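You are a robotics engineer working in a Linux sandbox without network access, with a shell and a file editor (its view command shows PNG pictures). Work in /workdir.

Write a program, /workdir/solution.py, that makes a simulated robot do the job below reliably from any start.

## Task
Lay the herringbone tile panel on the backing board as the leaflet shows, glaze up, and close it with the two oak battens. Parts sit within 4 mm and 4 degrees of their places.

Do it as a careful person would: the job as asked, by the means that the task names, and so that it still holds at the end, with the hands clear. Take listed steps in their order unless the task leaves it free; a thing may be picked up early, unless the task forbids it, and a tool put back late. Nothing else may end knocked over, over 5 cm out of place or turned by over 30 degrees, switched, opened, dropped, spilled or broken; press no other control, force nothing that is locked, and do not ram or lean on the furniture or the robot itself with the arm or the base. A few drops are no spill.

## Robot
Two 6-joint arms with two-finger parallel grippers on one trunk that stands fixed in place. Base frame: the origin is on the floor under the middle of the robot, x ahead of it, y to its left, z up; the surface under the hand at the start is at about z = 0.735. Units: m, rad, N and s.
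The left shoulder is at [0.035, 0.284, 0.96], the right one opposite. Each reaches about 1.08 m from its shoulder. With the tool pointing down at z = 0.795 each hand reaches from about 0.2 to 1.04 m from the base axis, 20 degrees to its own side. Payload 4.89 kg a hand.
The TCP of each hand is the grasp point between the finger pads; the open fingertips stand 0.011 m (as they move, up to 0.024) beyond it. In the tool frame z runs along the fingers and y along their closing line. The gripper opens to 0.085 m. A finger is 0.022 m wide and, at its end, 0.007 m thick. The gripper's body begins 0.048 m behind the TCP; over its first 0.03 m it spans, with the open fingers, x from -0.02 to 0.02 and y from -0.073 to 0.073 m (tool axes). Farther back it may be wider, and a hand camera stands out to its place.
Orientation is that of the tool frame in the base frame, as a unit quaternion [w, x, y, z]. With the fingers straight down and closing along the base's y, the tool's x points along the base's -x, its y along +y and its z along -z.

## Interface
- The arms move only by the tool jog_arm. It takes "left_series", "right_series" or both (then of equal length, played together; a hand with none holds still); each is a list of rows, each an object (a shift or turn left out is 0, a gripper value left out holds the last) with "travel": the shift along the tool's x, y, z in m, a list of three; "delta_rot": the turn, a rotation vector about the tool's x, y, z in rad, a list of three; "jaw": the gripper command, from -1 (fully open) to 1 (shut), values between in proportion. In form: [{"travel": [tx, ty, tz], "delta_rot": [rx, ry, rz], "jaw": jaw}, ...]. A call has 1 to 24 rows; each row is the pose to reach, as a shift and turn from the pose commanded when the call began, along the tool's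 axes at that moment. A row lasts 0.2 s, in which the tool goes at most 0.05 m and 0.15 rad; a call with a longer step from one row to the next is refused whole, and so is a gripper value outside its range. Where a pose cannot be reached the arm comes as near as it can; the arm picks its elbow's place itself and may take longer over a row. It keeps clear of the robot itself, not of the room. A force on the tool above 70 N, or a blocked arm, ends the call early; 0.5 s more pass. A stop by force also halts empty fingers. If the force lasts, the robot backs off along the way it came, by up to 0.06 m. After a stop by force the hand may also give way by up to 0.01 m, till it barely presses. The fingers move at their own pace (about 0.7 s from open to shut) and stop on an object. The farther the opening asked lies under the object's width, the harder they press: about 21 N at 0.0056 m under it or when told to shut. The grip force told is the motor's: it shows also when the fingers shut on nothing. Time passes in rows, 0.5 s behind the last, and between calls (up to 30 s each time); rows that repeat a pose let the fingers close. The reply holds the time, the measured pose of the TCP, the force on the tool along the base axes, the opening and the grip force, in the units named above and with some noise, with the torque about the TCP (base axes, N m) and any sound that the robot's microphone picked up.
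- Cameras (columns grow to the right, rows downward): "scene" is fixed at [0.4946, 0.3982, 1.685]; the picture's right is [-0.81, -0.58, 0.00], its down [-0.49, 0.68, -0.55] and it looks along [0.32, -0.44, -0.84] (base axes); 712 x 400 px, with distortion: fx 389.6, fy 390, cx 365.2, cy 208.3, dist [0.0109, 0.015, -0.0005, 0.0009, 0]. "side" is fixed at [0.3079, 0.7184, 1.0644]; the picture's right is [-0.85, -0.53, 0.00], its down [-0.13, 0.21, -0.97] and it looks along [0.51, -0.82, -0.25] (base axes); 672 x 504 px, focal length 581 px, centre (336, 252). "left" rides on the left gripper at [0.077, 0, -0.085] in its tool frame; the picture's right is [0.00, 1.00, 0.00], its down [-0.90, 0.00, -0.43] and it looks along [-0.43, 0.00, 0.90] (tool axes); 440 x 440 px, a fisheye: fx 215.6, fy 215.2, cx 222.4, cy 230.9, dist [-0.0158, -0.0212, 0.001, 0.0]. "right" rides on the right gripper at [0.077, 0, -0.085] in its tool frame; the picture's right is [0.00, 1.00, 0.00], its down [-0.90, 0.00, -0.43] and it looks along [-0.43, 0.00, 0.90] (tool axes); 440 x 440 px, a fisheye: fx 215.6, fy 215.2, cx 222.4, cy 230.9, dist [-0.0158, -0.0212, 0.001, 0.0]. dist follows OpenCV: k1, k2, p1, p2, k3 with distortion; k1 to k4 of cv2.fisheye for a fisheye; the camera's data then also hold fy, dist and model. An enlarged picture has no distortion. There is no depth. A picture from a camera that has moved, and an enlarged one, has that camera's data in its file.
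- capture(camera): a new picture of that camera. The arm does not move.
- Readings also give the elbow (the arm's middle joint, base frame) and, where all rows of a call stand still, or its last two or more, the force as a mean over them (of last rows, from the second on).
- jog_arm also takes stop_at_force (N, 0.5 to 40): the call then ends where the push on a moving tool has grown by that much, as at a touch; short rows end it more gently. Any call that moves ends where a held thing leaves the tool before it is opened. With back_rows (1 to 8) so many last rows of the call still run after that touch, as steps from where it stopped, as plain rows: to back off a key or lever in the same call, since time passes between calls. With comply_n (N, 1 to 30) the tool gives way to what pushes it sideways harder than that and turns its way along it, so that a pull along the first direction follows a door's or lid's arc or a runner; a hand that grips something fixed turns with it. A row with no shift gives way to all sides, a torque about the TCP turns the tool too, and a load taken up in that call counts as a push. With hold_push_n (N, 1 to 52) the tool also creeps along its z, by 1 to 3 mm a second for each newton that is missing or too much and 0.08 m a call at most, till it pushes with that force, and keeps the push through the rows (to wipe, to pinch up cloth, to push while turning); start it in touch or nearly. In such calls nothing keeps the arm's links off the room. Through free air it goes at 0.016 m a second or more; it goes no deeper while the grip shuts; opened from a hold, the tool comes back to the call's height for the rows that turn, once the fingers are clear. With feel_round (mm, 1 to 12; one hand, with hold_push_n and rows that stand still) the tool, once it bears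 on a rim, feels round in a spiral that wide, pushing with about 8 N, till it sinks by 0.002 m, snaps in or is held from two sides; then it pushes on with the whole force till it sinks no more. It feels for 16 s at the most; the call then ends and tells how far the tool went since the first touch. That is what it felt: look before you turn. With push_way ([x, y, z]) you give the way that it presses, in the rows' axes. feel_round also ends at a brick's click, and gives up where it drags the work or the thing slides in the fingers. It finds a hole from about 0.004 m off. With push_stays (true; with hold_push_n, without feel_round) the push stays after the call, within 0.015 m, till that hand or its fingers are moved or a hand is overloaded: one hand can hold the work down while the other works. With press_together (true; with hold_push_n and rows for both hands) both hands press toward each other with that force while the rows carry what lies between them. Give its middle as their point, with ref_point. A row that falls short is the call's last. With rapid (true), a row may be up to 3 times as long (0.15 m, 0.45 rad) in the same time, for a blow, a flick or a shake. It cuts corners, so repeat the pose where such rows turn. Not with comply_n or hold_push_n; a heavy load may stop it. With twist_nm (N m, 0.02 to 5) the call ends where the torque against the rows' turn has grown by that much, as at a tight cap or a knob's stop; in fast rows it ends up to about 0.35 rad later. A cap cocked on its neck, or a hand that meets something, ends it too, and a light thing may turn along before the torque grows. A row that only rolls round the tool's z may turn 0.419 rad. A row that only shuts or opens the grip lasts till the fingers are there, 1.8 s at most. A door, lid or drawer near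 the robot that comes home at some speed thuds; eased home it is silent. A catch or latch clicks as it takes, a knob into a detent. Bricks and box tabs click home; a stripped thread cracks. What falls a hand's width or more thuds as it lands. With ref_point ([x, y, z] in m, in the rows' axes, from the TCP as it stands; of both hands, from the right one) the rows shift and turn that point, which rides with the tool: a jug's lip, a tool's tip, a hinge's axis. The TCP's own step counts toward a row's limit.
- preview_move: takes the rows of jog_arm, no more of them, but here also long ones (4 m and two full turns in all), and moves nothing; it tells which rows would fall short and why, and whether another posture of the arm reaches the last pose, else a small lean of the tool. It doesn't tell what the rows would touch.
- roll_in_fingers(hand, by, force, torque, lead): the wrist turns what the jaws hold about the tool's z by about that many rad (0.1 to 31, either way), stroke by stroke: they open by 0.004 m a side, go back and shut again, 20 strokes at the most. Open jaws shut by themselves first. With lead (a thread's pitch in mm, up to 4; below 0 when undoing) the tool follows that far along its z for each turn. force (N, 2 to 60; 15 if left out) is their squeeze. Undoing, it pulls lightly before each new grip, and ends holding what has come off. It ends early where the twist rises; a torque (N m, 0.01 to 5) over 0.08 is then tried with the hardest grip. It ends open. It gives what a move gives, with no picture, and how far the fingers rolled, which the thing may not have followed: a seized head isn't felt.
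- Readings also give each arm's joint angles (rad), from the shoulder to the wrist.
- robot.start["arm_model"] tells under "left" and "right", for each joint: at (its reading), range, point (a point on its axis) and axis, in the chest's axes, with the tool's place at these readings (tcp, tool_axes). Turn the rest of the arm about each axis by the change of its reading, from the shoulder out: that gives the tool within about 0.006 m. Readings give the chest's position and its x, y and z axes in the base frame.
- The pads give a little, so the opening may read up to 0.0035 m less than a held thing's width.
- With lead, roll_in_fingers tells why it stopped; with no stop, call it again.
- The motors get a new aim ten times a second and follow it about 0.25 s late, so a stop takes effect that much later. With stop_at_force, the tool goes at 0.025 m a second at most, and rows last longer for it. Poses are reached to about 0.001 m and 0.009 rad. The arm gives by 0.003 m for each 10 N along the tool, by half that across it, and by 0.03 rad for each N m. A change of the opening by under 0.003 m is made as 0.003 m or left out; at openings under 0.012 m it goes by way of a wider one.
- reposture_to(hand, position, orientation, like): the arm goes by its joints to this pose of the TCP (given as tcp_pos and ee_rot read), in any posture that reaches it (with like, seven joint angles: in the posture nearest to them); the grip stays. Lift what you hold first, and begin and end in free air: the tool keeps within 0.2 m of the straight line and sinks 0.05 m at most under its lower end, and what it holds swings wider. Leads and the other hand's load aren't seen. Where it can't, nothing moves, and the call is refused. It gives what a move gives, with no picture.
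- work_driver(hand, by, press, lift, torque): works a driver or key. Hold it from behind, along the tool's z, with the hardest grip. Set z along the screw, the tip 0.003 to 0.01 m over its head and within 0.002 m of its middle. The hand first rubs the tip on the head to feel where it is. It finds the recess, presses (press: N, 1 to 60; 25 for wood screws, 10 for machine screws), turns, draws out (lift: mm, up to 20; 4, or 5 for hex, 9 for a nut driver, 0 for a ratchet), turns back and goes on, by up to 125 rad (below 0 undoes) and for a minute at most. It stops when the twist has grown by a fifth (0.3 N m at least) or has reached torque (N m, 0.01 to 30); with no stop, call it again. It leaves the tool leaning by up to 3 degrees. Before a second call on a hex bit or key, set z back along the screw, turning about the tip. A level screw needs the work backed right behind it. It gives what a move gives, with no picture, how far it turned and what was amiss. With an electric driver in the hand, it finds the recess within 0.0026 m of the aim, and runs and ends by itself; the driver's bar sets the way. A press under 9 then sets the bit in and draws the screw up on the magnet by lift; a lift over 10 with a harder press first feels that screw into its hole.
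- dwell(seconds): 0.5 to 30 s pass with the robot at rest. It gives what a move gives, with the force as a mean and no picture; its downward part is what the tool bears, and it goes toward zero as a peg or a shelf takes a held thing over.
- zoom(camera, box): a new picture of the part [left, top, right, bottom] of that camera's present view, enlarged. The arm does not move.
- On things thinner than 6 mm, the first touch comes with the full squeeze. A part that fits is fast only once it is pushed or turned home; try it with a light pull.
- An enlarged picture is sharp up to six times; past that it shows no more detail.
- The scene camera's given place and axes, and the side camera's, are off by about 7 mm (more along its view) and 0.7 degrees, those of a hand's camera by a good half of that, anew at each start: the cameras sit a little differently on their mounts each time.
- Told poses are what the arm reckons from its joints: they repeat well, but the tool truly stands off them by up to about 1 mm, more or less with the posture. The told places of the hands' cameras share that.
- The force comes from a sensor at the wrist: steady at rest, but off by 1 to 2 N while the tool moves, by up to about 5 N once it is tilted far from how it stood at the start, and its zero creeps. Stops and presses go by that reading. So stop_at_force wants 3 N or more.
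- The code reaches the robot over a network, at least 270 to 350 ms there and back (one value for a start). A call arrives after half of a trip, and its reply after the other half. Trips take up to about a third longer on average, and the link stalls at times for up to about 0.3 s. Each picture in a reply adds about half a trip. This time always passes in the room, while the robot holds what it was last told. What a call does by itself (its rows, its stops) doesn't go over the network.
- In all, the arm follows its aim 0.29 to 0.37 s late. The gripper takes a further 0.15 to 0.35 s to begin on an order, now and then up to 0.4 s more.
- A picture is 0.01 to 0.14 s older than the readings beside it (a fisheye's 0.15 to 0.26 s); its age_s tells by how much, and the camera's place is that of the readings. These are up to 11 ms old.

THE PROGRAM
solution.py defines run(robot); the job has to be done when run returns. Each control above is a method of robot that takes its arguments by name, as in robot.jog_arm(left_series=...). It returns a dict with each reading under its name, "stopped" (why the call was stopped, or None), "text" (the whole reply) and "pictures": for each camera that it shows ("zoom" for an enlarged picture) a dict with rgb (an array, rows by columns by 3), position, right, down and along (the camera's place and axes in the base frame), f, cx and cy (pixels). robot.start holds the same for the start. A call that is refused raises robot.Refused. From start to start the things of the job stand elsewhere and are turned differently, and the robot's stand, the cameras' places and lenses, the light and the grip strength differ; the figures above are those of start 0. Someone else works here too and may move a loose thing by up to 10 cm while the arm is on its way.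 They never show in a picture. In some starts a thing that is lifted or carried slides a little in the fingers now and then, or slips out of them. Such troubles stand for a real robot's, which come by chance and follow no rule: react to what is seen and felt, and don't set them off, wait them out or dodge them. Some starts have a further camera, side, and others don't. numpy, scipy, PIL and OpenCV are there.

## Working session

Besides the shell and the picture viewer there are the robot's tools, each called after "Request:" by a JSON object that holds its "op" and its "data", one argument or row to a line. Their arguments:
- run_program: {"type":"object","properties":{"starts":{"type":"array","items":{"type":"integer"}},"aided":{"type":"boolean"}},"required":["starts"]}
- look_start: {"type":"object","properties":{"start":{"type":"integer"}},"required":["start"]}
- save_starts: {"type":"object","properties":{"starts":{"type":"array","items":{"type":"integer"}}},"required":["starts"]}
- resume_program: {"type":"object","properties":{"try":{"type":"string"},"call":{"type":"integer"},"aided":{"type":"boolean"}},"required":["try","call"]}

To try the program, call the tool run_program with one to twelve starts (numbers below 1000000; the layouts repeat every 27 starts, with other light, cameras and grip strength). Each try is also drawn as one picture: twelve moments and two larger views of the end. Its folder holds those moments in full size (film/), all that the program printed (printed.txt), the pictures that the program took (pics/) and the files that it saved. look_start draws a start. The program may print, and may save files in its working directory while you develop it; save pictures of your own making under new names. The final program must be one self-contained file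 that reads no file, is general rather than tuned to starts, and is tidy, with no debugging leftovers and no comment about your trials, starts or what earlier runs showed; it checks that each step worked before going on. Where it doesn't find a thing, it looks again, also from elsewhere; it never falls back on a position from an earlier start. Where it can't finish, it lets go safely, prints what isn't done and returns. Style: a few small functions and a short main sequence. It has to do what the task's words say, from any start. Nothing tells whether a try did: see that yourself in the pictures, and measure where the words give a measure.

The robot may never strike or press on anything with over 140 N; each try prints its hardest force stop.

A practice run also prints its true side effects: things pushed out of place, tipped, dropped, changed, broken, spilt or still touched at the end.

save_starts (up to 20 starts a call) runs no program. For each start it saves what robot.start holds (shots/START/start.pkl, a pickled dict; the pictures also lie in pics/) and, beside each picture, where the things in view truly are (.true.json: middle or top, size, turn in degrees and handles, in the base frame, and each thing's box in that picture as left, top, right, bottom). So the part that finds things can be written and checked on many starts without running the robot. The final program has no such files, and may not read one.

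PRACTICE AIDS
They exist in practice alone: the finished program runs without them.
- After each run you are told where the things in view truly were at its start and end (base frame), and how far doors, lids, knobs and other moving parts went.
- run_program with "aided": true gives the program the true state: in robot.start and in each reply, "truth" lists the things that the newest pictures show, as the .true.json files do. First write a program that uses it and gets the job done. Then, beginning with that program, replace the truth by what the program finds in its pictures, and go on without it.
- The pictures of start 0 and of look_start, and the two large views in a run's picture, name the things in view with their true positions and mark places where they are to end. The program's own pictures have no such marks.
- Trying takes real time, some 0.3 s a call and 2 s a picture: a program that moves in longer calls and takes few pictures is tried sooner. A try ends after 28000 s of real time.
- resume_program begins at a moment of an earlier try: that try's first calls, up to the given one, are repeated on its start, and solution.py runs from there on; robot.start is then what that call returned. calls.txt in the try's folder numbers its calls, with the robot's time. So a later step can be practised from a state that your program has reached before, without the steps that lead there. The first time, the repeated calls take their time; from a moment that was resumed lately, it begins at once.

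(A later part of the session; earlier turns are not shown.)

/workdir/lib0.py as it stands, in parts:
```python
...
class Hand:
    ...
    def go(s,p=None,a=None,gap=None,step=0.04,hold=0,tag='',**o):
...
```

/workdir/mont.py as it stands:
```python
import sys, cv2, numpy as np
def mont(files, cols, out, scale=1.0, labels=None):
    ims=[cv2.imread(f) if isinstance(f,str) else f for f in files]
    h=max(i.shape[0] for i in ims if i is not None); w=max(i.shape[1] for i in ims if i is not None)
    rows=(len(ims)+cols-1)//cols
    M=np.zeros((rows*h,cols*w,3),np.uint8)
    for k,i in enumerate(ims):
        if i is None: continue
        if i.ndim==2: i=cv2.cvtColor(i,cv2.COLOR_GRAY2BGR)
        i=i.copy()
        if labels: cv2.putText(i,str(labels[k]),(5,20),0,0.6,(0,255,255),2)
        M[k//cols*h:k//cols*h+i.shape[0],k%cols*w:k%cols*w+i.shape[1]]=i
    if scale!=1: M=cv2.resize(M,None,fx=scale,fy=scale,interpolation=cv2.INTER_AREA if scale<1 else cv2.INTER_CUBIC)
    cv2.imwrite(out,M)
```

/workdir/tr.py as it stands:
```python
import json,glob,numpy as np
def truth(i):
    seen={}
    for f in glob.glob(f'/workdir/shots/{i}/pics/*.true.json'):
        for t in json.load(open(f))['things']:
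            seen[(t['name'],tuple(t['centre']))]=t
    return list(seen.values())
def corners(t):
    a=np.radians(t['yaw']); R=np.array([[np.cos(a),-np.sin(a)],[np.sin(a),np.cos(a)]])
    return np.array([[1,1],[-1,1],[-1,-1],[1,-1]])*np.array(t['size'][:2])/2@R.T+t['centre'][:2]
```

View /workdir/v/a.png

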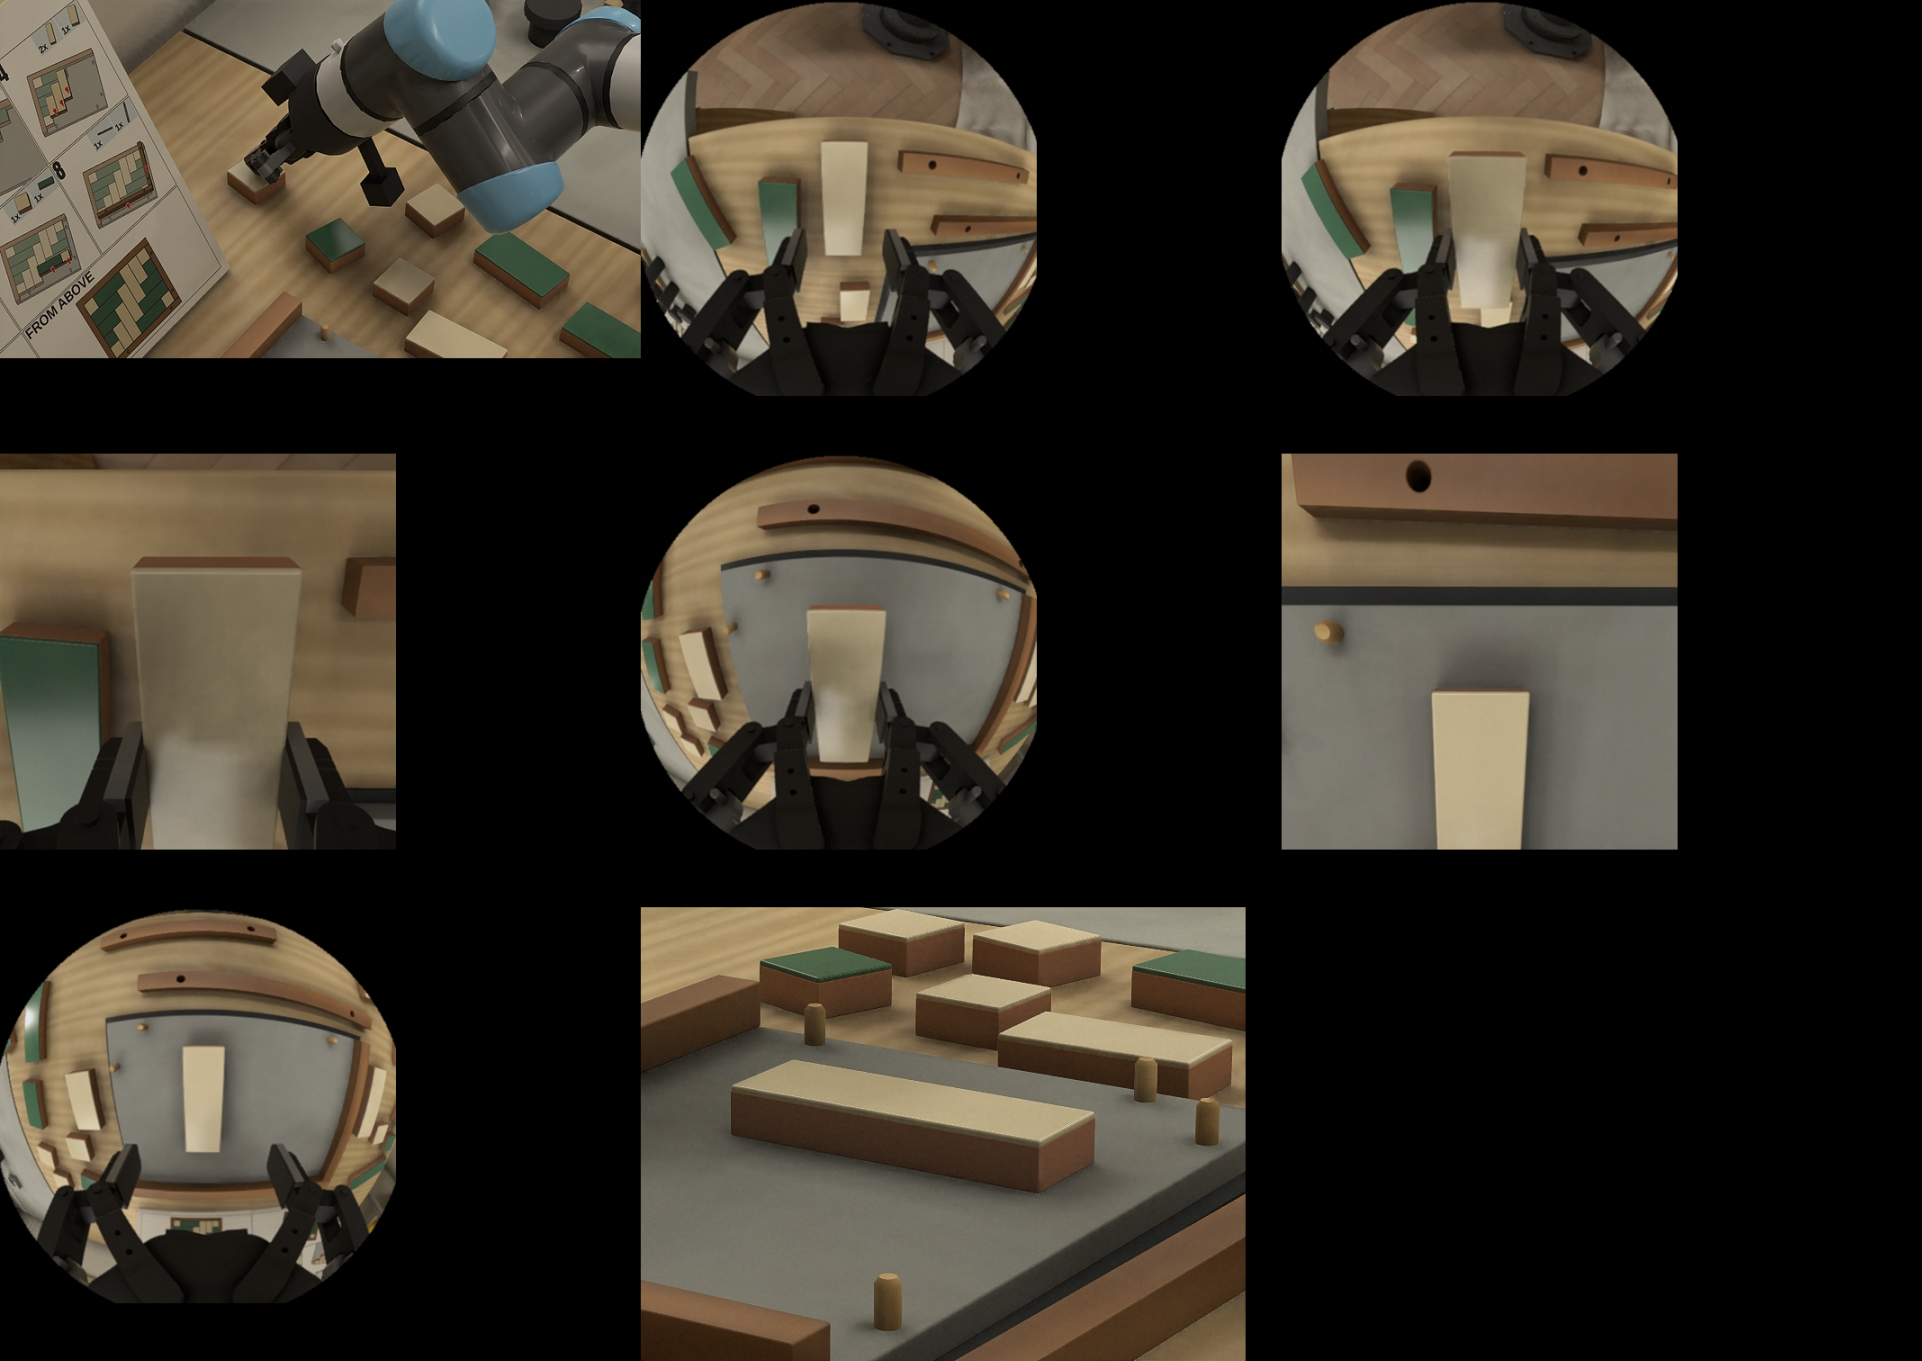

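```bash
cd /workdir
cat > e1.py <<'EOF'
def run(robot):
    L,R=Hand(robot,'left'),Hand(robot,'right')
    out=[]
    def cap(H,tag,box=None):
        r=robot.capture(camera=H.side) if box is None else robot.zoom(camera=H.side,box=box)
        p=list(r['pictures'].values())[0]; out.append(dict(tag=tag,side=H.side,pic=p,p=H.p,R=H.R,gap=H.gap))
    T=robot.start['truth']
    ys=sorted(t['centre'][1] for t in T); k=np.argmax(np.diff(ys)); yb=(ys[k]+ys[k+1])/2
    L.go([0.55,0.45,1.0]); R.go([0.55,-0.5,1.0])
    for H,s in ((R,-1),(L,1)):
        y=yb+s*0.32
        H.go([0.75,yb+s*0.08,0.99],[0,0,0]); cap(H,'board')
        H.go([0.80,yb+s*0.11,0.89],[0,0,0]); cap(H,'board')
        H.go([0.76,yb+s*0.05,0.89],[-s*1.4,0,0]); cap(H,'board')
        H.go([0.76,y,0.95],[0,0,0]); cap(H,'side')
        H.go([0.92,y,0.93],[0,0,-0.25]); cap(H,'side')
        H.go([0.78,y,0.92],[-s*1.5,0,0]); cap(H,'side')
        H.go([0.78,y,0.92],[s*1.5,0,0]); cap(H,'side')
        ts=[t for t in T if s*(t['centre'][1]-yb)>0 and t['centre'][0]<0.88]
        for t in (ts[1],ts[-1]):
            a=(np.radians(t['yaw'])+np.pi/2)%np.pi-np.pi/2
            H.go([*t['centre'][:2],0.84],[a,0,0]); cap(H,'close')
        cap(H,'zoom',[130,100,310,280])
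        H.go([0.55,s*0.47,1.0],[0,0,0])
    pickle.dump(dict(out=out,truth=T,end=robot.capture(camera='scene')['truth']),open('data.pkl','wb'))
EOF
cat lib0.py e1.py | sed 's/^        print(tag.*$//' > solution.py
```

```text
(no output)
```

Request:
{"op": "run_program", "data": {
  "starts": [0,1,2,3],
  "aided": true
}}

```text
start 0: the program ran to its end; ended at 78 s after 43 calls; force stops 0; side effects: none; picture: runs/008_start0/film.png
truly, at the start (base frame, m): long cream tile middle [0.819, 0.122, 0.744], turned 1.0 degrees; long cream tile middle [0.661, -0.32, 0.744], turned 0.0 degrees; long cream tile middle [0.678, 0.196, 0.744], turned 4.0 degrees; long green tile middle [0.697, -0.387, 0.744], turned -5.0 degrees; long green tile middle [0.683, 0.267, 0.744], turned -3.0 degrees; long green tile middle [0.665, -0.494, 0.744], turned 21.0 degrees; long green tile middle [0.982, 0.219, 0.744], turned -69.0 degrees; short cream tile middle [0.822, -0.303, 0.744], turned 1.0 degrees; short cream tile middle [0.633, 0.108, 0.744], turned -81.0 degrees; short green tile middle [0.825, -0.418, 0.744], turned -10.0 degrees; short green tile middle [0.819, 0.256, 0.744], turned -23.0 degrees; square cream tile middle [1.086, -0.371, 0.744], turned -100.0 degrees; square cream tile middle [0.926, -0.433, 0.744], turned -105.0 degrees; square cream tile middle [0.898, -0.338, 0.744], turned -94.0 degrees; square cream tile middle [0.878, 0.184, 0.744], turned 4.0 degrees; square green tile middle [0.976, -0.343, 0.744], turned 71.0 degrees
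truly, at the end (base frame, m): long cream tile middle [0.819, 0.122, 0.744], turned 1.0 degrees; long cream tile middle [0.661, -0.32, 0.744], turned 0.0 degrees; long cream tile middle [0.678, 0.196, 0.744], turned 4.0 degrees; long green tile middle [0.697, -0.387, 0.744], turned -5.0 degrees; long green tile middle [0.683, 0.267, 0.744], turned -3.0 degrees; long green tile middle [0.665, -0.494, 0.744], turned 21.0 degrees; long green tile middle [0.982, 0.219, 0.744], turned -69.0 degrees; short cream tile middle [0.822, -0.303, 0.744], turned 1.0 degrees; short cream tile middle [0.633, 0.108, 0.744], turned -81.0 degrees; short green tile middle [0.825, -0.418, 0.744], turned -10.0 degrees; short green tile middle [0.819, 0.256, 0.744], turned -23.0 degrees; square cream tile middle [1.086, -0.371, 0.744], turned -100.0 degrees; square cream tile middle [0.926, -0.433, 0.744], turned -105.0 degrees; square cream tile middle [0.898, -0.338, 0.744], turned -94.0 degrees; square cream tile middle [0.878, 0.184, 0.744], turned 4.0 degrees; square green tile middle [0.976, -0.343, 0.744], turned 71.0 degrees

start 1: the program ran to its end; ended at 78 s after 43 calls; force stops 0; side effects: none; picture: runs/008_start1/film.png
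truly, at the start (base frame, m): long cream tile middle [0.686, 0.275, 0.744], turned -6.0 degrees; long cream tile middle [0.634, -0.106, 0.744], turned -87.0 degrees; long cream tile middle [0.669, 0.347, 0.744], turned 2.0 degrees; long green tile middle [0.686, -0.225, 0.744], turned -1.0 degrees; long green tile middle [0.692, 0.414, 0.744], turned 3.0 degrees; long green tile middle [0.688, -0.326, 0.744], turned -77.0 degrees; long green tile middle [0.839, 0.273, 0.744], turned -6.0 degrees; short cream tile middle [0.872, -0.159, 0.744], turned -7.0 degrees; short cream tile middle [0.801, 0.34, 0.744], turned -4.0 degrees; short green tile middle [0.985, -0.212, 0.744], turned 85.0 degrees; short green tile middle [0.829, 0.412, 0.744], turned -1.0 degrees; square cream tile middle [0.833, -0.297, 0.744], turned 17.0 degrees; square cream tile middle [0.922, -0.228, 0.744], turned -98.0 degrees; square cream tile middle [0.739, -0.163, 0.744], turned -70.0 degrees; square cream tile middle [1.081, 0.272, 0.744], turned -153.0 degrees; square green tile middle [0.937, -0.299, 0.744], turned 14.0 degrees
truly, at the end (base frame, m): long cream tile middle [0.686, 0.275, 0.744], turned -6.0 degrees; long cream tile middle [0.634, -0.106, 0.744], turned -87.0 degrees; long cream tile middle [0.669, 0.347, 0.744], turned 2.0 degrees; long green tile middle [0.686, -0.225, 0.744], turned -1.0 degrees; long green tile middle [0.692, 0.414, 0.744], turned 3.0 degrees; long green tile middle [0.688, -0.326, 0.744], turned -77.0 degrees; long green tile middle [0.839, 0.273, 0.744], turned -6.0 degrees; short cream tile middle [0.872, -0.159, 0.744], turned -7.0 degrees; short cream tile middle [0.801, 0.34, 0.744], turned -4.0 degrees; short green tile middle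 [0.985, -0.212, 0.744], turned 85.0 degrees; short green tile middle [0.829, 0.412, 0.744], turned -1.0 degrees; square cream tile middle [0.833, -0.297, 0.744], turned 17.0 degrees; square cream tile middle [0.922, -0.228, 0.744], turned -98.0 degrees; square cream tile middle [0.739, -0.163, 0.744], turned -70.0 degrees; square cream tile middle [1.081, 0.272, 0.744], turned -153.0 degrees; square green tile middle [0.937, -0.299, 0.744], turned 14.0 degrees

start 2: the program ran to its end; ended at 73 s after 43 calls; force stops 0; side effects: none; picture: runs/008_start2/film.png
truly, at the start (base frame, m): long cream tile middle [0.737, 0.175, 0.744], turned -1.0 degrees; long cream tile middle [0.66, -0.256, 0.744], turned 0.0 degrees; long cream tile middle [0.66, 0.243, 0.744], turned 6.0 degrees; long green tile middle [0.664, -0.354, 0.744], turned -7.0 degrees; long green tile middle [0.692, 0.313, 0.744], turned -4.0 degrees; long green tile middle [0.724, -0.446, 0.744], turned -167.0 degrees; long green tile middle [0.911, 0.156, 0.744], turned 3.0 degrees; short cream tile middle [1.049, -0.312, 0.744], turned 94.0 degrees; short cream tile middle [0.878, 0.249, 0.744], turned -29.0 degrees; short green tile middle [0.813, -0.339, 0.744], turned -11.0 degrees; short green tile middle [0.91, 0.326, 0.744], turned 3.0 degrees; square cream tile middle [0.867, -0.449, 0.744], turned 20.0 degrees; square cream tile middle [0.961, -0.261, 0.744], turned -104.0 degrees; square cream tile middle [0.769, -0.266, 0.744], turned -89.0 degrees; square cream tile middle [1.075, 0.274, 0.744], turned -32.0 degrees; square green tile middle [0.983, -0.329, 0.744], turned 5.0 degrees
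truly, at the end (base frame, m): long cream tile middle [0.737, 0.175, 0.744], turned -1.0 degrees; long cream tile middle [0.66, -0.256, 0.744], turned 0.0 degrees; long cream tile middle [0.66, 0.243, 0.744], turned 6.0 degrees; long green tile middle [0.664, -0.354, 0.744], turned -7.0 degrees; long green tile middle [0.692, 0.313, 0.744], turned -4.0 degrees; long green tile middle [0.724, -0.446, 0.744], turned -167.0 degrees; long green tile middle [0.911, 0.156, 0.744], turned 3.0 degrees; short cream tile middle [1.049, -0.312, 0.744], turned 94.0 degrees; short cream tile middle [0.878, 0.249, 0.744], turned -29.0 degrees; short green tile middle [0.813, -0.339, 0.744], turned -11.0 degrees; short green tile middle [0.91, 0.326, 0.744], turned 3.0 degrees; square cream tile middle [0.867, -0.449, 0.744], turned 20.0 degrees; square cream tile middle [0.961, -0.261, 0.744], turned -104.0 degrees; square cream tile middle [0.769, -0.266, 0.744], turned -89.0 degrees; square cream tile middle [1.075, 0.274, 0.744], turned -32.0 degrees; square green tile middle [0.983, -0.329, 0.744], turned 5.0 degrees

start 3: the program ran to its end; ended at 76 s after 43 calls; force stops 0; side effects: none; picture: runs/008_start3/film.png
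truly, at the start (base frame, m): long cream tile middle [0.68, 0.117, 0.744], turned -4.0 degrees; long cream tile middle [0.689, -0.316, 0.744], turned -3.0 degrees; long cream tile middle [0.645, 0.193, 0.744], turned -174.0 degrees; long green tile middle [0.702, -0.384, 0.744], turned 2.0 degrees; long green tile middle [0.69, 0.269, 0.744], turned 7.0 degrees; long green tile middle [0.699, -0.464, 0.744], turned -4.0 degrees; long green tile middle [0.862, 0.113, 0.744], turned -168.0 degrees; short cream tile middle [0.84, -0.315, 0.744], turned -8.0 degrees; short cream tile middle [0.796, 0.195, 0.744], turned 10.0 degrees; short green tile middle [0.845, -0.395, 0.744], turned 17.0 degrees; short green tile middle [0.834, 0.261, 0.744], turned -3.0 degrees; square cream tile middle [0.804, -0.469, 0.744], turned -112.0 degrees; square cream tile middle [1.021, -0.407, 0.744], turned 2.0 degrees; square cream tile middle [0.943, -0.421, 0.744], turned -33.0 degrees; square cream tile middle [0.975, 0.186, 0.744], turned -147.0 degrees; square green tile middle [0.937, -0.332, 0.744], turned -47.0 degrees
truly, at the end (base frame, m): long cream tile middle [0.68, 0.117, 0.744], turned -4.0 degrees; long cream tile middle [0.689, -0.316, 0.744], turned -3.0 degrees; long cream tile middle [0.645, 0.193, 0.744], turned -174.0 degrees; long green tile middle [0.702, -0.384, 0.744], turned 2.0 degrees; long green tile middle [0.69, 0.269, 0.744], turned 7.0 degrees; long green tile middle [0.699, -0.464, 0.744], turned -4.0 degrees; long green tile middle [0.862, 0.113, 0.744], turned -168.0 degrees; short cream tile middle [0.84, -0.315, 0.744], turned -8.0 degrees; short cream tile middle [0.796, 0.195, 0.744], turned 10.0 degrees; short green tile middle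 [0.845, -0.395, 0.744], turned 17.0 degrees; short green tile middle [0.834, 0.261, 0.744], turned -3.0 degrees; square cream tile middle [0.804, -0.469, 0.744], turned -112.0 degrees; square cream tile middle [1.021, -0.407, 0.744], turned 2.0 degrees; square cream tile middle [0.943, -0.421, 0.744], turned -33.0 degrees; square cream tile middle [0.975, 0.186, 0.744], turned -147.0 degrees; square green tile middle [0.937, -0.332, 0.744], turned -47.0 degrees
```

```bash
cd /workdir; ls runs; ls $(ls -d runs/* | tail -1); df -h . | tail -1
```

```text
002_start1
004_start0
005_start0
006_start0
007_start0
008_start0
008_start1
008_start2
008_start3
calls.txt
data.pkl
film
film.png
pics
printed.txt
solution.py
/dev/vda        252G  1.7G   80G   2% /
```

```bash
cd /workdir
cat > vis0.py <<'EOF'
import numpy as np, cv2
from scipy.spatial.transform import Rotation as Rot
class View:
    def __init__(s,pic,fix=np.zeros(6)):
        s.pic=pic; A=np.array([pic['right'],pic['down'],pic['along']])
        s.pos=pic['position']+A.T@fix[:3]; s.axes=Rot.from_rotvec(fix[3:]).as_matrix()@A
        s.rgb=pic['rgb'].astype(np.float32)
    def pixels(s,P):
        c=(P-s.pos)@s.axes.T; r=np.hypot(c[...,0],c[...,1])+1e-9; p=s.pic
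        if p.get('model')=='fisheye':
            t=np.arctan2(r,c[...,2]); k=p['dist']; g=t*(1+k[0]*t**2+k[1]*t**4+k[2]*t**6+k[3]*t**8)/r
        else: g=1/c[...,2]
        return np.stack([p['f']*g*c[...,0]+p['cx']-.5,p.get('fy',p['f'])*g*c[...,1]+p['cy']-.5],-1)
    def sample(s,P):
        return cv2.remap(s.rgb,s.pixels(P).astype(np.float32),None,cv2.INTER_CUBIC)
    def ortho(s,x0,x1,y0,y1,z,res):
        X,Y=np.meshgrid(np.arange(x1,x0,-res),np.arange(y1,y0,-res),indexing='ij')
        return s.sample(np.stack([X,Y,np.full_like(X,z)],-1))
EOF
python3 - <<'EOF'
from vis0 import *
from tr import *
from mont import mont
import pickle
np.set_printoptions(precision=2,suppress=True,linewidth=200)
for i in range(0,30,2):
    d=pickle.load(open(f'shots/{i}/start.pkl','rb')); T=truth(i)
    for side in ('left','right'):
        v=View(d['pictures'][side]); C={'cream':[],'green':[],'wood':[]}
        for t in T:
            P=np.array([[[*t['centre'][:2],0.753]]]); u=v.pixels(P)[0,0]
            if 60<u[0]<380 and 60<u[1]<255 and t['size'][0]>.05:
                C[t['name'].split()[1]].append(v.sample(P)[0,0])
        o=v.ortho(0.62,0.72,d[side+'_tcp_pos'][1]-.15,d[side+'_tcp_pos'][1]+.05,0.735,0.002).reshape(-1,3)
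        f=lambda c:np.array([c[1],np.log(c[0]/c[1]),np.log(c[2]/c[1])])
        print(i,side[0],'wood',f(np.median(o,0)),'cream',*[f(c) for c in C['cream'][:2]],'green',*[f(c) for c in C['green'][:2]])
D=pickle.load(open('runs/008_start1/data.pkl','rb'))
ims=[np.clip(View(o['pic']).ortho(0.55,1.15,o['p'][1]-.25,o['p'][1]+.25,0.753,0.0015),0,255).astype(np.uint8)[...,::-1] for o in D['out']]
mont(ims,5,'v/a.png')
EOF
```

```text
0 l wood [145.62   0.12  -0.32] cream [199.45   0.04  -0.2 ] green
0 r wood [121.93   0.17  -0.33] cream [174.94   0.09  -0.22] green [116.03  -0.27  -0.25] [104.56  -0.37  -0.31]
2 l wood [127.1    0.15  -0.34] cream green
2 r wood [145.59   0.18  -0.34] cream [195.05   0.11  -0.25] [201.21   0.1   -0.25] green [117.32  -0.26  -0.29] [162.33  -0.09  -0.17]
4 l wood [129.54   0.16  -0.29] cream [220.33   0.06  -0.14] green [109.    -0.37  -0.28]
4 r wood [140.2    0.16  -0.29] cream [209.41   0.09  -0.18] green [116.16  -0.35  -0.26] [124.93  -0.35  -0.27]
6 l wood [126.16   0.16  -0.34] cream [214.92   0.06  -0.2 ] [211.63   0.07  -0.22] green [112.03  -0.36  -0.32]
6 r wood [168.57   0.19  -0.33] cream [245.38   0.04  -0.21] [244.05   0.04  -0.21] green [136.42  -0.37  -0.32] [144.91  -0.34  -0.32]
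8 l wood [95.87 -0.01 -0.37] cream [179.74   0.14  -0.28] [185.19   0.14  -0.28] green [99.84 -0.3  -0.37]
8 r wood [117.59   0.21  -0.37] cream [193.14   0.11  -0.25] [221.18   0.06  -0.21] green [143.08  -0.17  -0.23] [119.58  -0.35  -0.36]
10 l wood [134.36   0.16  -0.29] cream [243.58   0.04  -0.14] [228.27   0.08  -0.18] green [119.62  -0.34  -0.26]
10 r wood [140.38   0.19  -0.34] cream [201.08   0.12  -0.22] green [110.83  -0.31  -0.32] [119.58  -0.26  -0.26]
12 l wood [104.73   0.06  -0.33] cream [195.58   0.15  -0.24] [190.08   0.15  -0.25] green [105.93  -0.29  -0.32]
12 r wood [142.09   0.17  -0.31] cream [200.21   0.08  -0.19] [191.54   0.09  -0.21] green [119.87  -0.29  -0.26] [118.07  -0.36  -0.29]
14 l wood [116.59   0.09  -0.24] cream [219.74   0.06  -0.17] [215.17   0.06  -0.17] green [113.72  -0.37  -0.25]
14 r wood [121.82   0.18  -0.29] cream [196.65   0.08  -0.18] [196.89   0.07  -0.14] green [108.18  -0.35  -0.28] [109.77  -0.41  -0.29]
16 l wood [130.35   0.17  -0.35] cream [214.36   0.08  -0.24] [216.33   0.08  -0.24] green [115.25  -0.36  -0.32]
16 r wood [118.24   0.24  -0.38] cream [205.08   0.12  -0.27] [193.27   0.12  -0.27] green [107.95  -0.34  -0.36]
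18 l wood [140.36   0.19  -0.29] cream [209.13   0.1   -0.18] [202.5    0.11  -0.2 ] green [111.12  -0.33  -0.27]
18 r wood [158.74   0.14  -0.24] cream [218.99   0.06  -0.14] green [126.13  -0.37  -0.23] [129.52  -0.4   -0.23]
20 l wood [132.76   0.22  -0.37] cream [192.14   0.13  -0.26] [188.53   0.14  -0.26] green [99.34 -0.29 -0.36]
20 r wood [152.05   0.22  -0.35] cream [235.68   0.08  -0.26] [240.53   0.06  -0.24] green [141.66  -0.3   -0.32]
22 l wood [132.61   0.11  -0.29] cream [219.95   0.01  -0.13] [222.49   0.    -0.15] green [113.07  -0.42  -0.27]
22 r wood [149.47   0.14  -0.29] cream [232.69   0.02  -0.13] [210.17   0.06  -0.2 ] green
24 l wood [115.07   0.03  -0.25] cream [199.95   0.08  -0.18] [199.07   0.08  -0.2 ] green [108.8   -0.36  -0.26] [168.91  -0.09  -0.09]
24 r wood [110.07   0.2   -0.24] cream [180.74   0.08  -0.16] [202.68   0.06  -0.14] green [115.13  -0.36  -0.19] [117.7   -0.41  -0.23]
26 l wood [143.47   0.08  -0.2 ] cream [242.34   0.05  -0.19] [241.49   0.04  -0.19] green [125.37  -0.38  -0.25]
26 r wood [146.81   0.2   -0.33] cream [207.84   0.1   -0.23] green [117.77  -0.34  -0.3 ] [123.24  -0.33  -0.32]
28 l wood [171.6    0.11  -0.22] cream green
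28 r wood [159.66   0.12  -0.25] cream [233.91   0.04  -0.14] green [136.5   -0.4   -0.23] [145.27  -0.37  -0.24]
```

View /workdir/v/a.png

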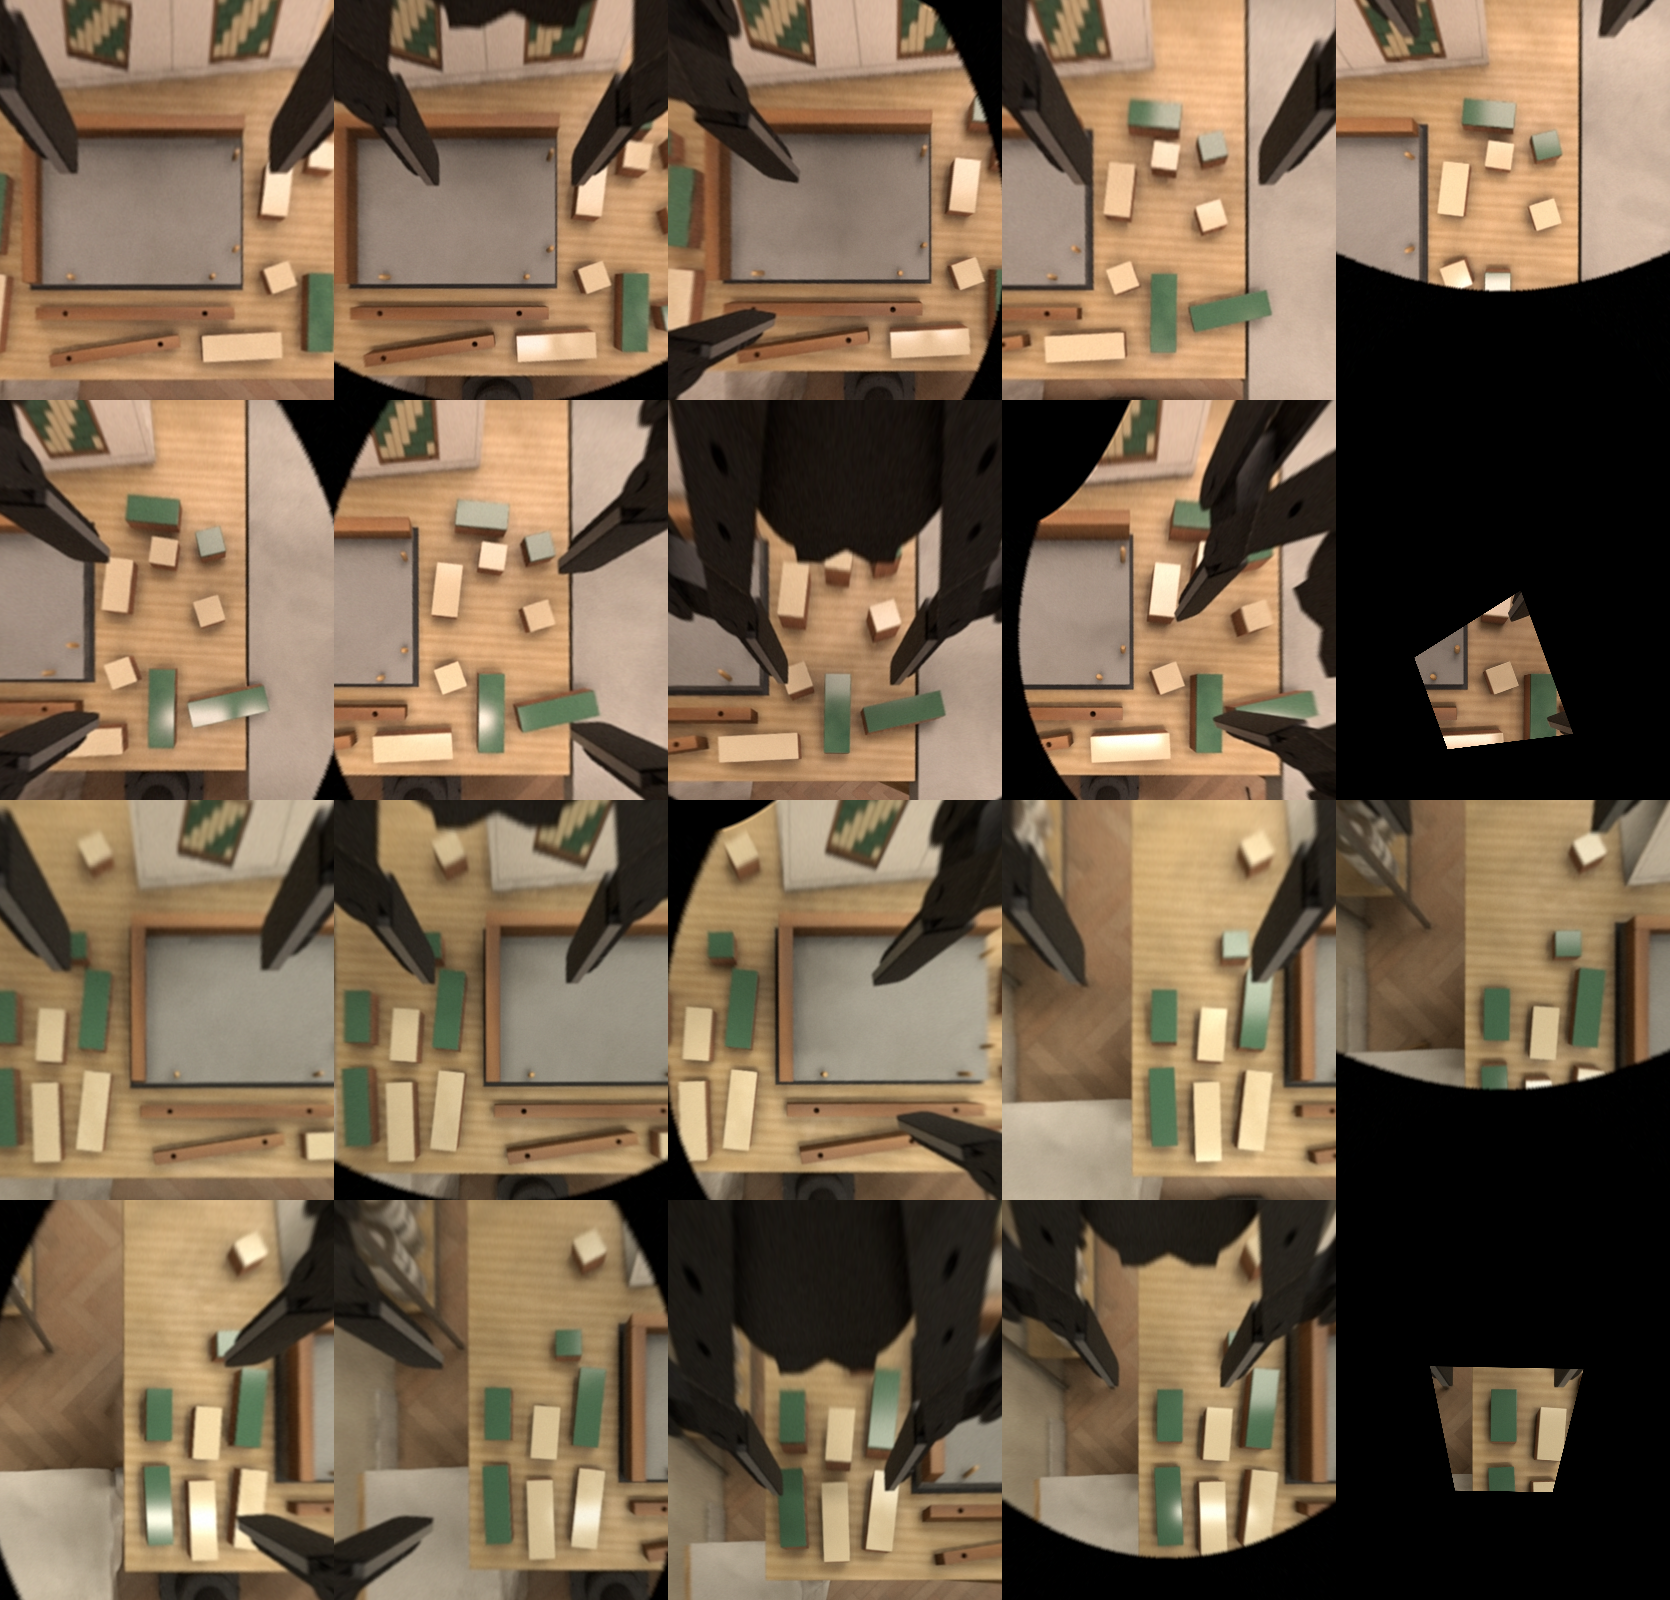

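```bash
cd /workdir; cat > vis1.py <<'EOF'
import numpy as np, cv2
from scipy.spatial.transform import Rotation as Rot
from scipy.optimize import least_squares
from scipy import ndimage
TABLE=.735; THICK=.018; FLOOR=.749
def turn(a): return np.array([[np.cos(a),-np.sin(a)],[np.sin(a),np.cos(a)]])
def lift(xy,z): return np.concatenate([xy,np.broadcast_to(np.asarray(z)[...,None],xy.shape[:-1]+(1,))],-1)
class View:
    def __init__(s,pic,tcp,R,gap,fix=np.zeros(6)):
        s.pic,s.tcp,s.R,s.gap=pic,tcp,R,gap; s.rgb=pic['rgb'].astype(np.float32); s.mount(fix)
    def mount(s,fix):
        A=np.array([s.pic['right'],s.pic['down'],s.pic['along']])
        s.pos=s.pic['position']+A.T@fix[:3]; s.axes=Rot.from_rotvec(fix[3:]).as_matrix()@A
    def sample(s,P):
        c=(P-s.pos)@s.axes.T; r=np.hypot(c[...,0],c[...,1])+1e-9; p=s.pic; t=np.arctan2(r,c[...,2])
        g=t*np.polyval([*p['dist'][::-1],1],t*t)/r if p.get('model')=='fisheye' else 1/c[...,2]
        u,v=p['f']*g*c[...,0]+p['cx']-.5,p.get('fy',p['f'])*g*c[...,1]+p['cy']-.5
        ok=(t<0.99)&(np.minimum(u,v)>2)&(u<s.rgb.shape[1]-3)&(v<s.rgb.shape[0]-3)
        o=(s.pos-s.tcp)@s.R; d=(P-s.pos)@s.R
        for x in (.014,0,-.013):
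            k=(x-o[0])/np.minimum(d[...,0],-1e-6); y,z=abs(o[1]+k*d[...,1]),o[2]+k*d[...,2]
            tip=.026-.013*(s.gap/.085)**3
            ok&=~((k<1)&((z<-.04)|(z<tip)&(y>s.gap/2-.002-np.maximum(0,-z-.018))&(y<s.gap/2+.013+2.5*np.maximum(0,tip-.025-z))))
        sh=u.shape; u,v=(a.reshape(sh[0],-1).astype(np.float32) for a in (u,v))
        return np.maximum(cv2.remap(s.rgb,u,v,cv2.INTER_CUBIC),5).reshape(sh+(3,)),ok
def tones(rgb):
    l=np.log(rgb); return np.stack([l[...,1],l[...,0]-l[...,1],l[...,2]-l[...,1]],-1)
def ortho(v,c,half,z,res):
    g=np.arange(-round(half/res),round(half/res)+1)*res
    xy=np.stack(np.meshgrid(g+c[0],g+c[1]),-1)
    return (xy,*v.sample(lift(xy,z)))
NORMALS=np.array([[1,0],[0,1],[-1,0],[0,-1.]])
def edge_points(v,pose,size,zs,reach,sides=range(4)):
    """world points on the innermost clear edge near each side"""
    out=[]; T=turn(pose[2]); s=np.arange(-reach-.003,reach+.003,.00025)
    for i in sides:
        n=NORMALS[i]; t=NORMALS[(i+1)%4]; span=size[(i+1)%2]/2-.003-reach/2
        m=int(np.clip(span/.004,4,16)); st=np.linspace(-span,span,m*5)
        xy=pose[:2]+(n*(size[i%2]/2+s[None,:,None])+t*st[:,None,None])@T.T
        rgb,ok=v.sample(lift(xy,zs[i])); rgb=rgb.reshape(m,5,-1,3).mean(1); ok=ok.reshape(m,5,-1).all(1); xy=xy.reshape(m,5,-1,2).mean(1)
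        g=ndimage.gaussian_filter1d(rgb,2,axis=1,order=1)/rgb.mean((1,2),keepdims=True)
        g=np.linalg.norm(g+1.5*(g-g.mean(-1,keepdims=True)),axis=-1)
        for k in range(m):
            a=g[k,10:-10]*ok[k,10:-10]
            pk=np.flatnonzero((a[1:-1]>a[:-2])&(a[1:-1]>=a[2:])&(a[1:-1]>max(.5*a.max(),.008)))+11
            if len(pk) and ok[k,pk[0]-8:pk[0]+8].all():
                j=pk[0]; y0,y1,y2=g[k,j-1:j+2]; f=.5*(y0-y2)/(y0-2*y1+y2)
                out.append([*(xy[k,j]+f*(xy[k,j+1]-xy[k,j])),zs[i],i])
    return np.array(out).reshape(-1,4)
def misfit(xy,side,pose,size):
    return (((xy-pose[:2])@turn(pose[2]))*NORMALS[side]).sum(1)-np.array(size)[side%2]/2
def fit(v,pose,size,zs,reaches=(.004,.002),sides=range(4)):
    pose=np.array(pose,float)
    for r in reaches:
        E=edge_points(v,pose,size,zs,r,sides); side=E[:,3].astype(int)
        if len(E)<6: return None
        p0=pose
        pose=least_squares(lambda p:np.r_[misfit(E[:,:2],side,p,size),(p-p0)*[.01,.01,.0005]],pose,loss='soft_l1',f_scale=.0004,x_scale=[1,1,20]).x
    return pose,E,misfit(E[:,:2],side,pose,size)
def rectangles(v,c,half,z,sizes,res=.0015,least=.25):
    xy,rgb,ok=ortho(v,c,half,z,res); F=(tones(rgb)*[1,2,2]).astype(np.float32); n=len(F); found=[]
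    ok=cv2.erode(ok.astype(np.uint8),np.ones((3,3)))
    best=np.zeros((len(sizes),n,n),np.float32); ang=np.zeros_like(best)
    for deg in range(0,90,3):
        M=cv2.getRotationMatrix2D(((n-1)/2,(n-1)/2),deg,1); W=cv2.warpAffine(F,M,(n,n)); K=cv2.warpAffine(ok,M,(n,n),flags=cv2.INTER_NEAREST)
        G=[]
        for ax in (0,1):
            d=cv2.blur(cv2.Sobel(W,-1,1-ax,ax,scale=.25),(1,5) if ax==0 else (5,1)); G.append(np.sqrt((d*d).sum(-1)))
        S=[np.tanh(np.maximum(G[a]-G[1-a],0)/.25)*K for a in (0,1)]
        for i,size in enumerate(sizes):
            for q in range(1+(size[0]!=size[1])):
                h=np.round(np.array(size[::1-2*q])/2/res).astype(int)
                A=cv2.blur(S[0],(1,2*h[1]-3)); B=cv2.blur(S[1],(2*h[0]-3,1))
                e=[np.roll(A,h[0],1),np.roll(A,-h[0],1),np.roll(B,h[1],0),np.roll(B,-h[1],0)]
                sc=cv2.warpAffine(np.minimum.reduce(e)*.7+sum(e)*.075,M,(n,n),flags=cv2.WARP_INVERSE_MAP|cv2.INTER_LINEAR)
                m=sc>best[i]; best[i][m]=sc[m]; ang[i][m]=np.radians(deg+90*q)
    for i,size in enumerate(sizes):
        for r,k in np.argwhere((best[i]==cv2.dilate(best[i],np.ones((11,11))))&(best[i]>least)):
            found.append((float(best[i,r,k]),np.r_[xy[r,k],ang[i,r,k]],size))
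    return sorted(found,key=lambda f:-f[0])
EOF
cat > t1.py <<'EOF'
from vis1 import *
from mont import mont
from tr import corners
import pickle,time,sys
np.set_printoptions(precision=2,suppress=True,linewidth=200)
W=.0394; SZ=[(W+.08,W),(W+.04,W),(W,W)]
D=pickle.load(open(sys.argv[1]+'/data.pkl','rb')); ims=[]
for o in D['out']:
    if o['tag'] in('board','zoom'): continue
    v=View(o['pic'],o['p'],o['R'],o['gap']); t=time.time()
    c=np.array([.85,o['p'][1]]); R=rectangles(v,c,.3,.753,SZ); dt=time.time()-t
    xy,rgb,ok=ortho(v,c,.3,.753,.0015); im=np.clip(rgb*(0.5+0.5*ok[...,None])+~ok[...,None]*[60,0,0],0,255).astype(np.uint8)[...,::-1].copy()
    for s,p,sz in R:
        if s<.35: continue
        P=(corners(dict(yaw=np.degrees(p[2]),size=sz,centre=p))-xy[0,0])/.0015
        cv2.polylines(im,[np.int32(P)],True,(255,0,0)); cv2.putText(im,'%d'%(s*100),tuple(np.int32(P.mean(0)-[8,-4]).tolist()),0,.4,(0,0,200))
    ims.append(im)
print(dt); mont(ims,4,'v/a.png')
EOF
python3 t1.py runs/008_start1
```

```text
0.49589967727661133
```

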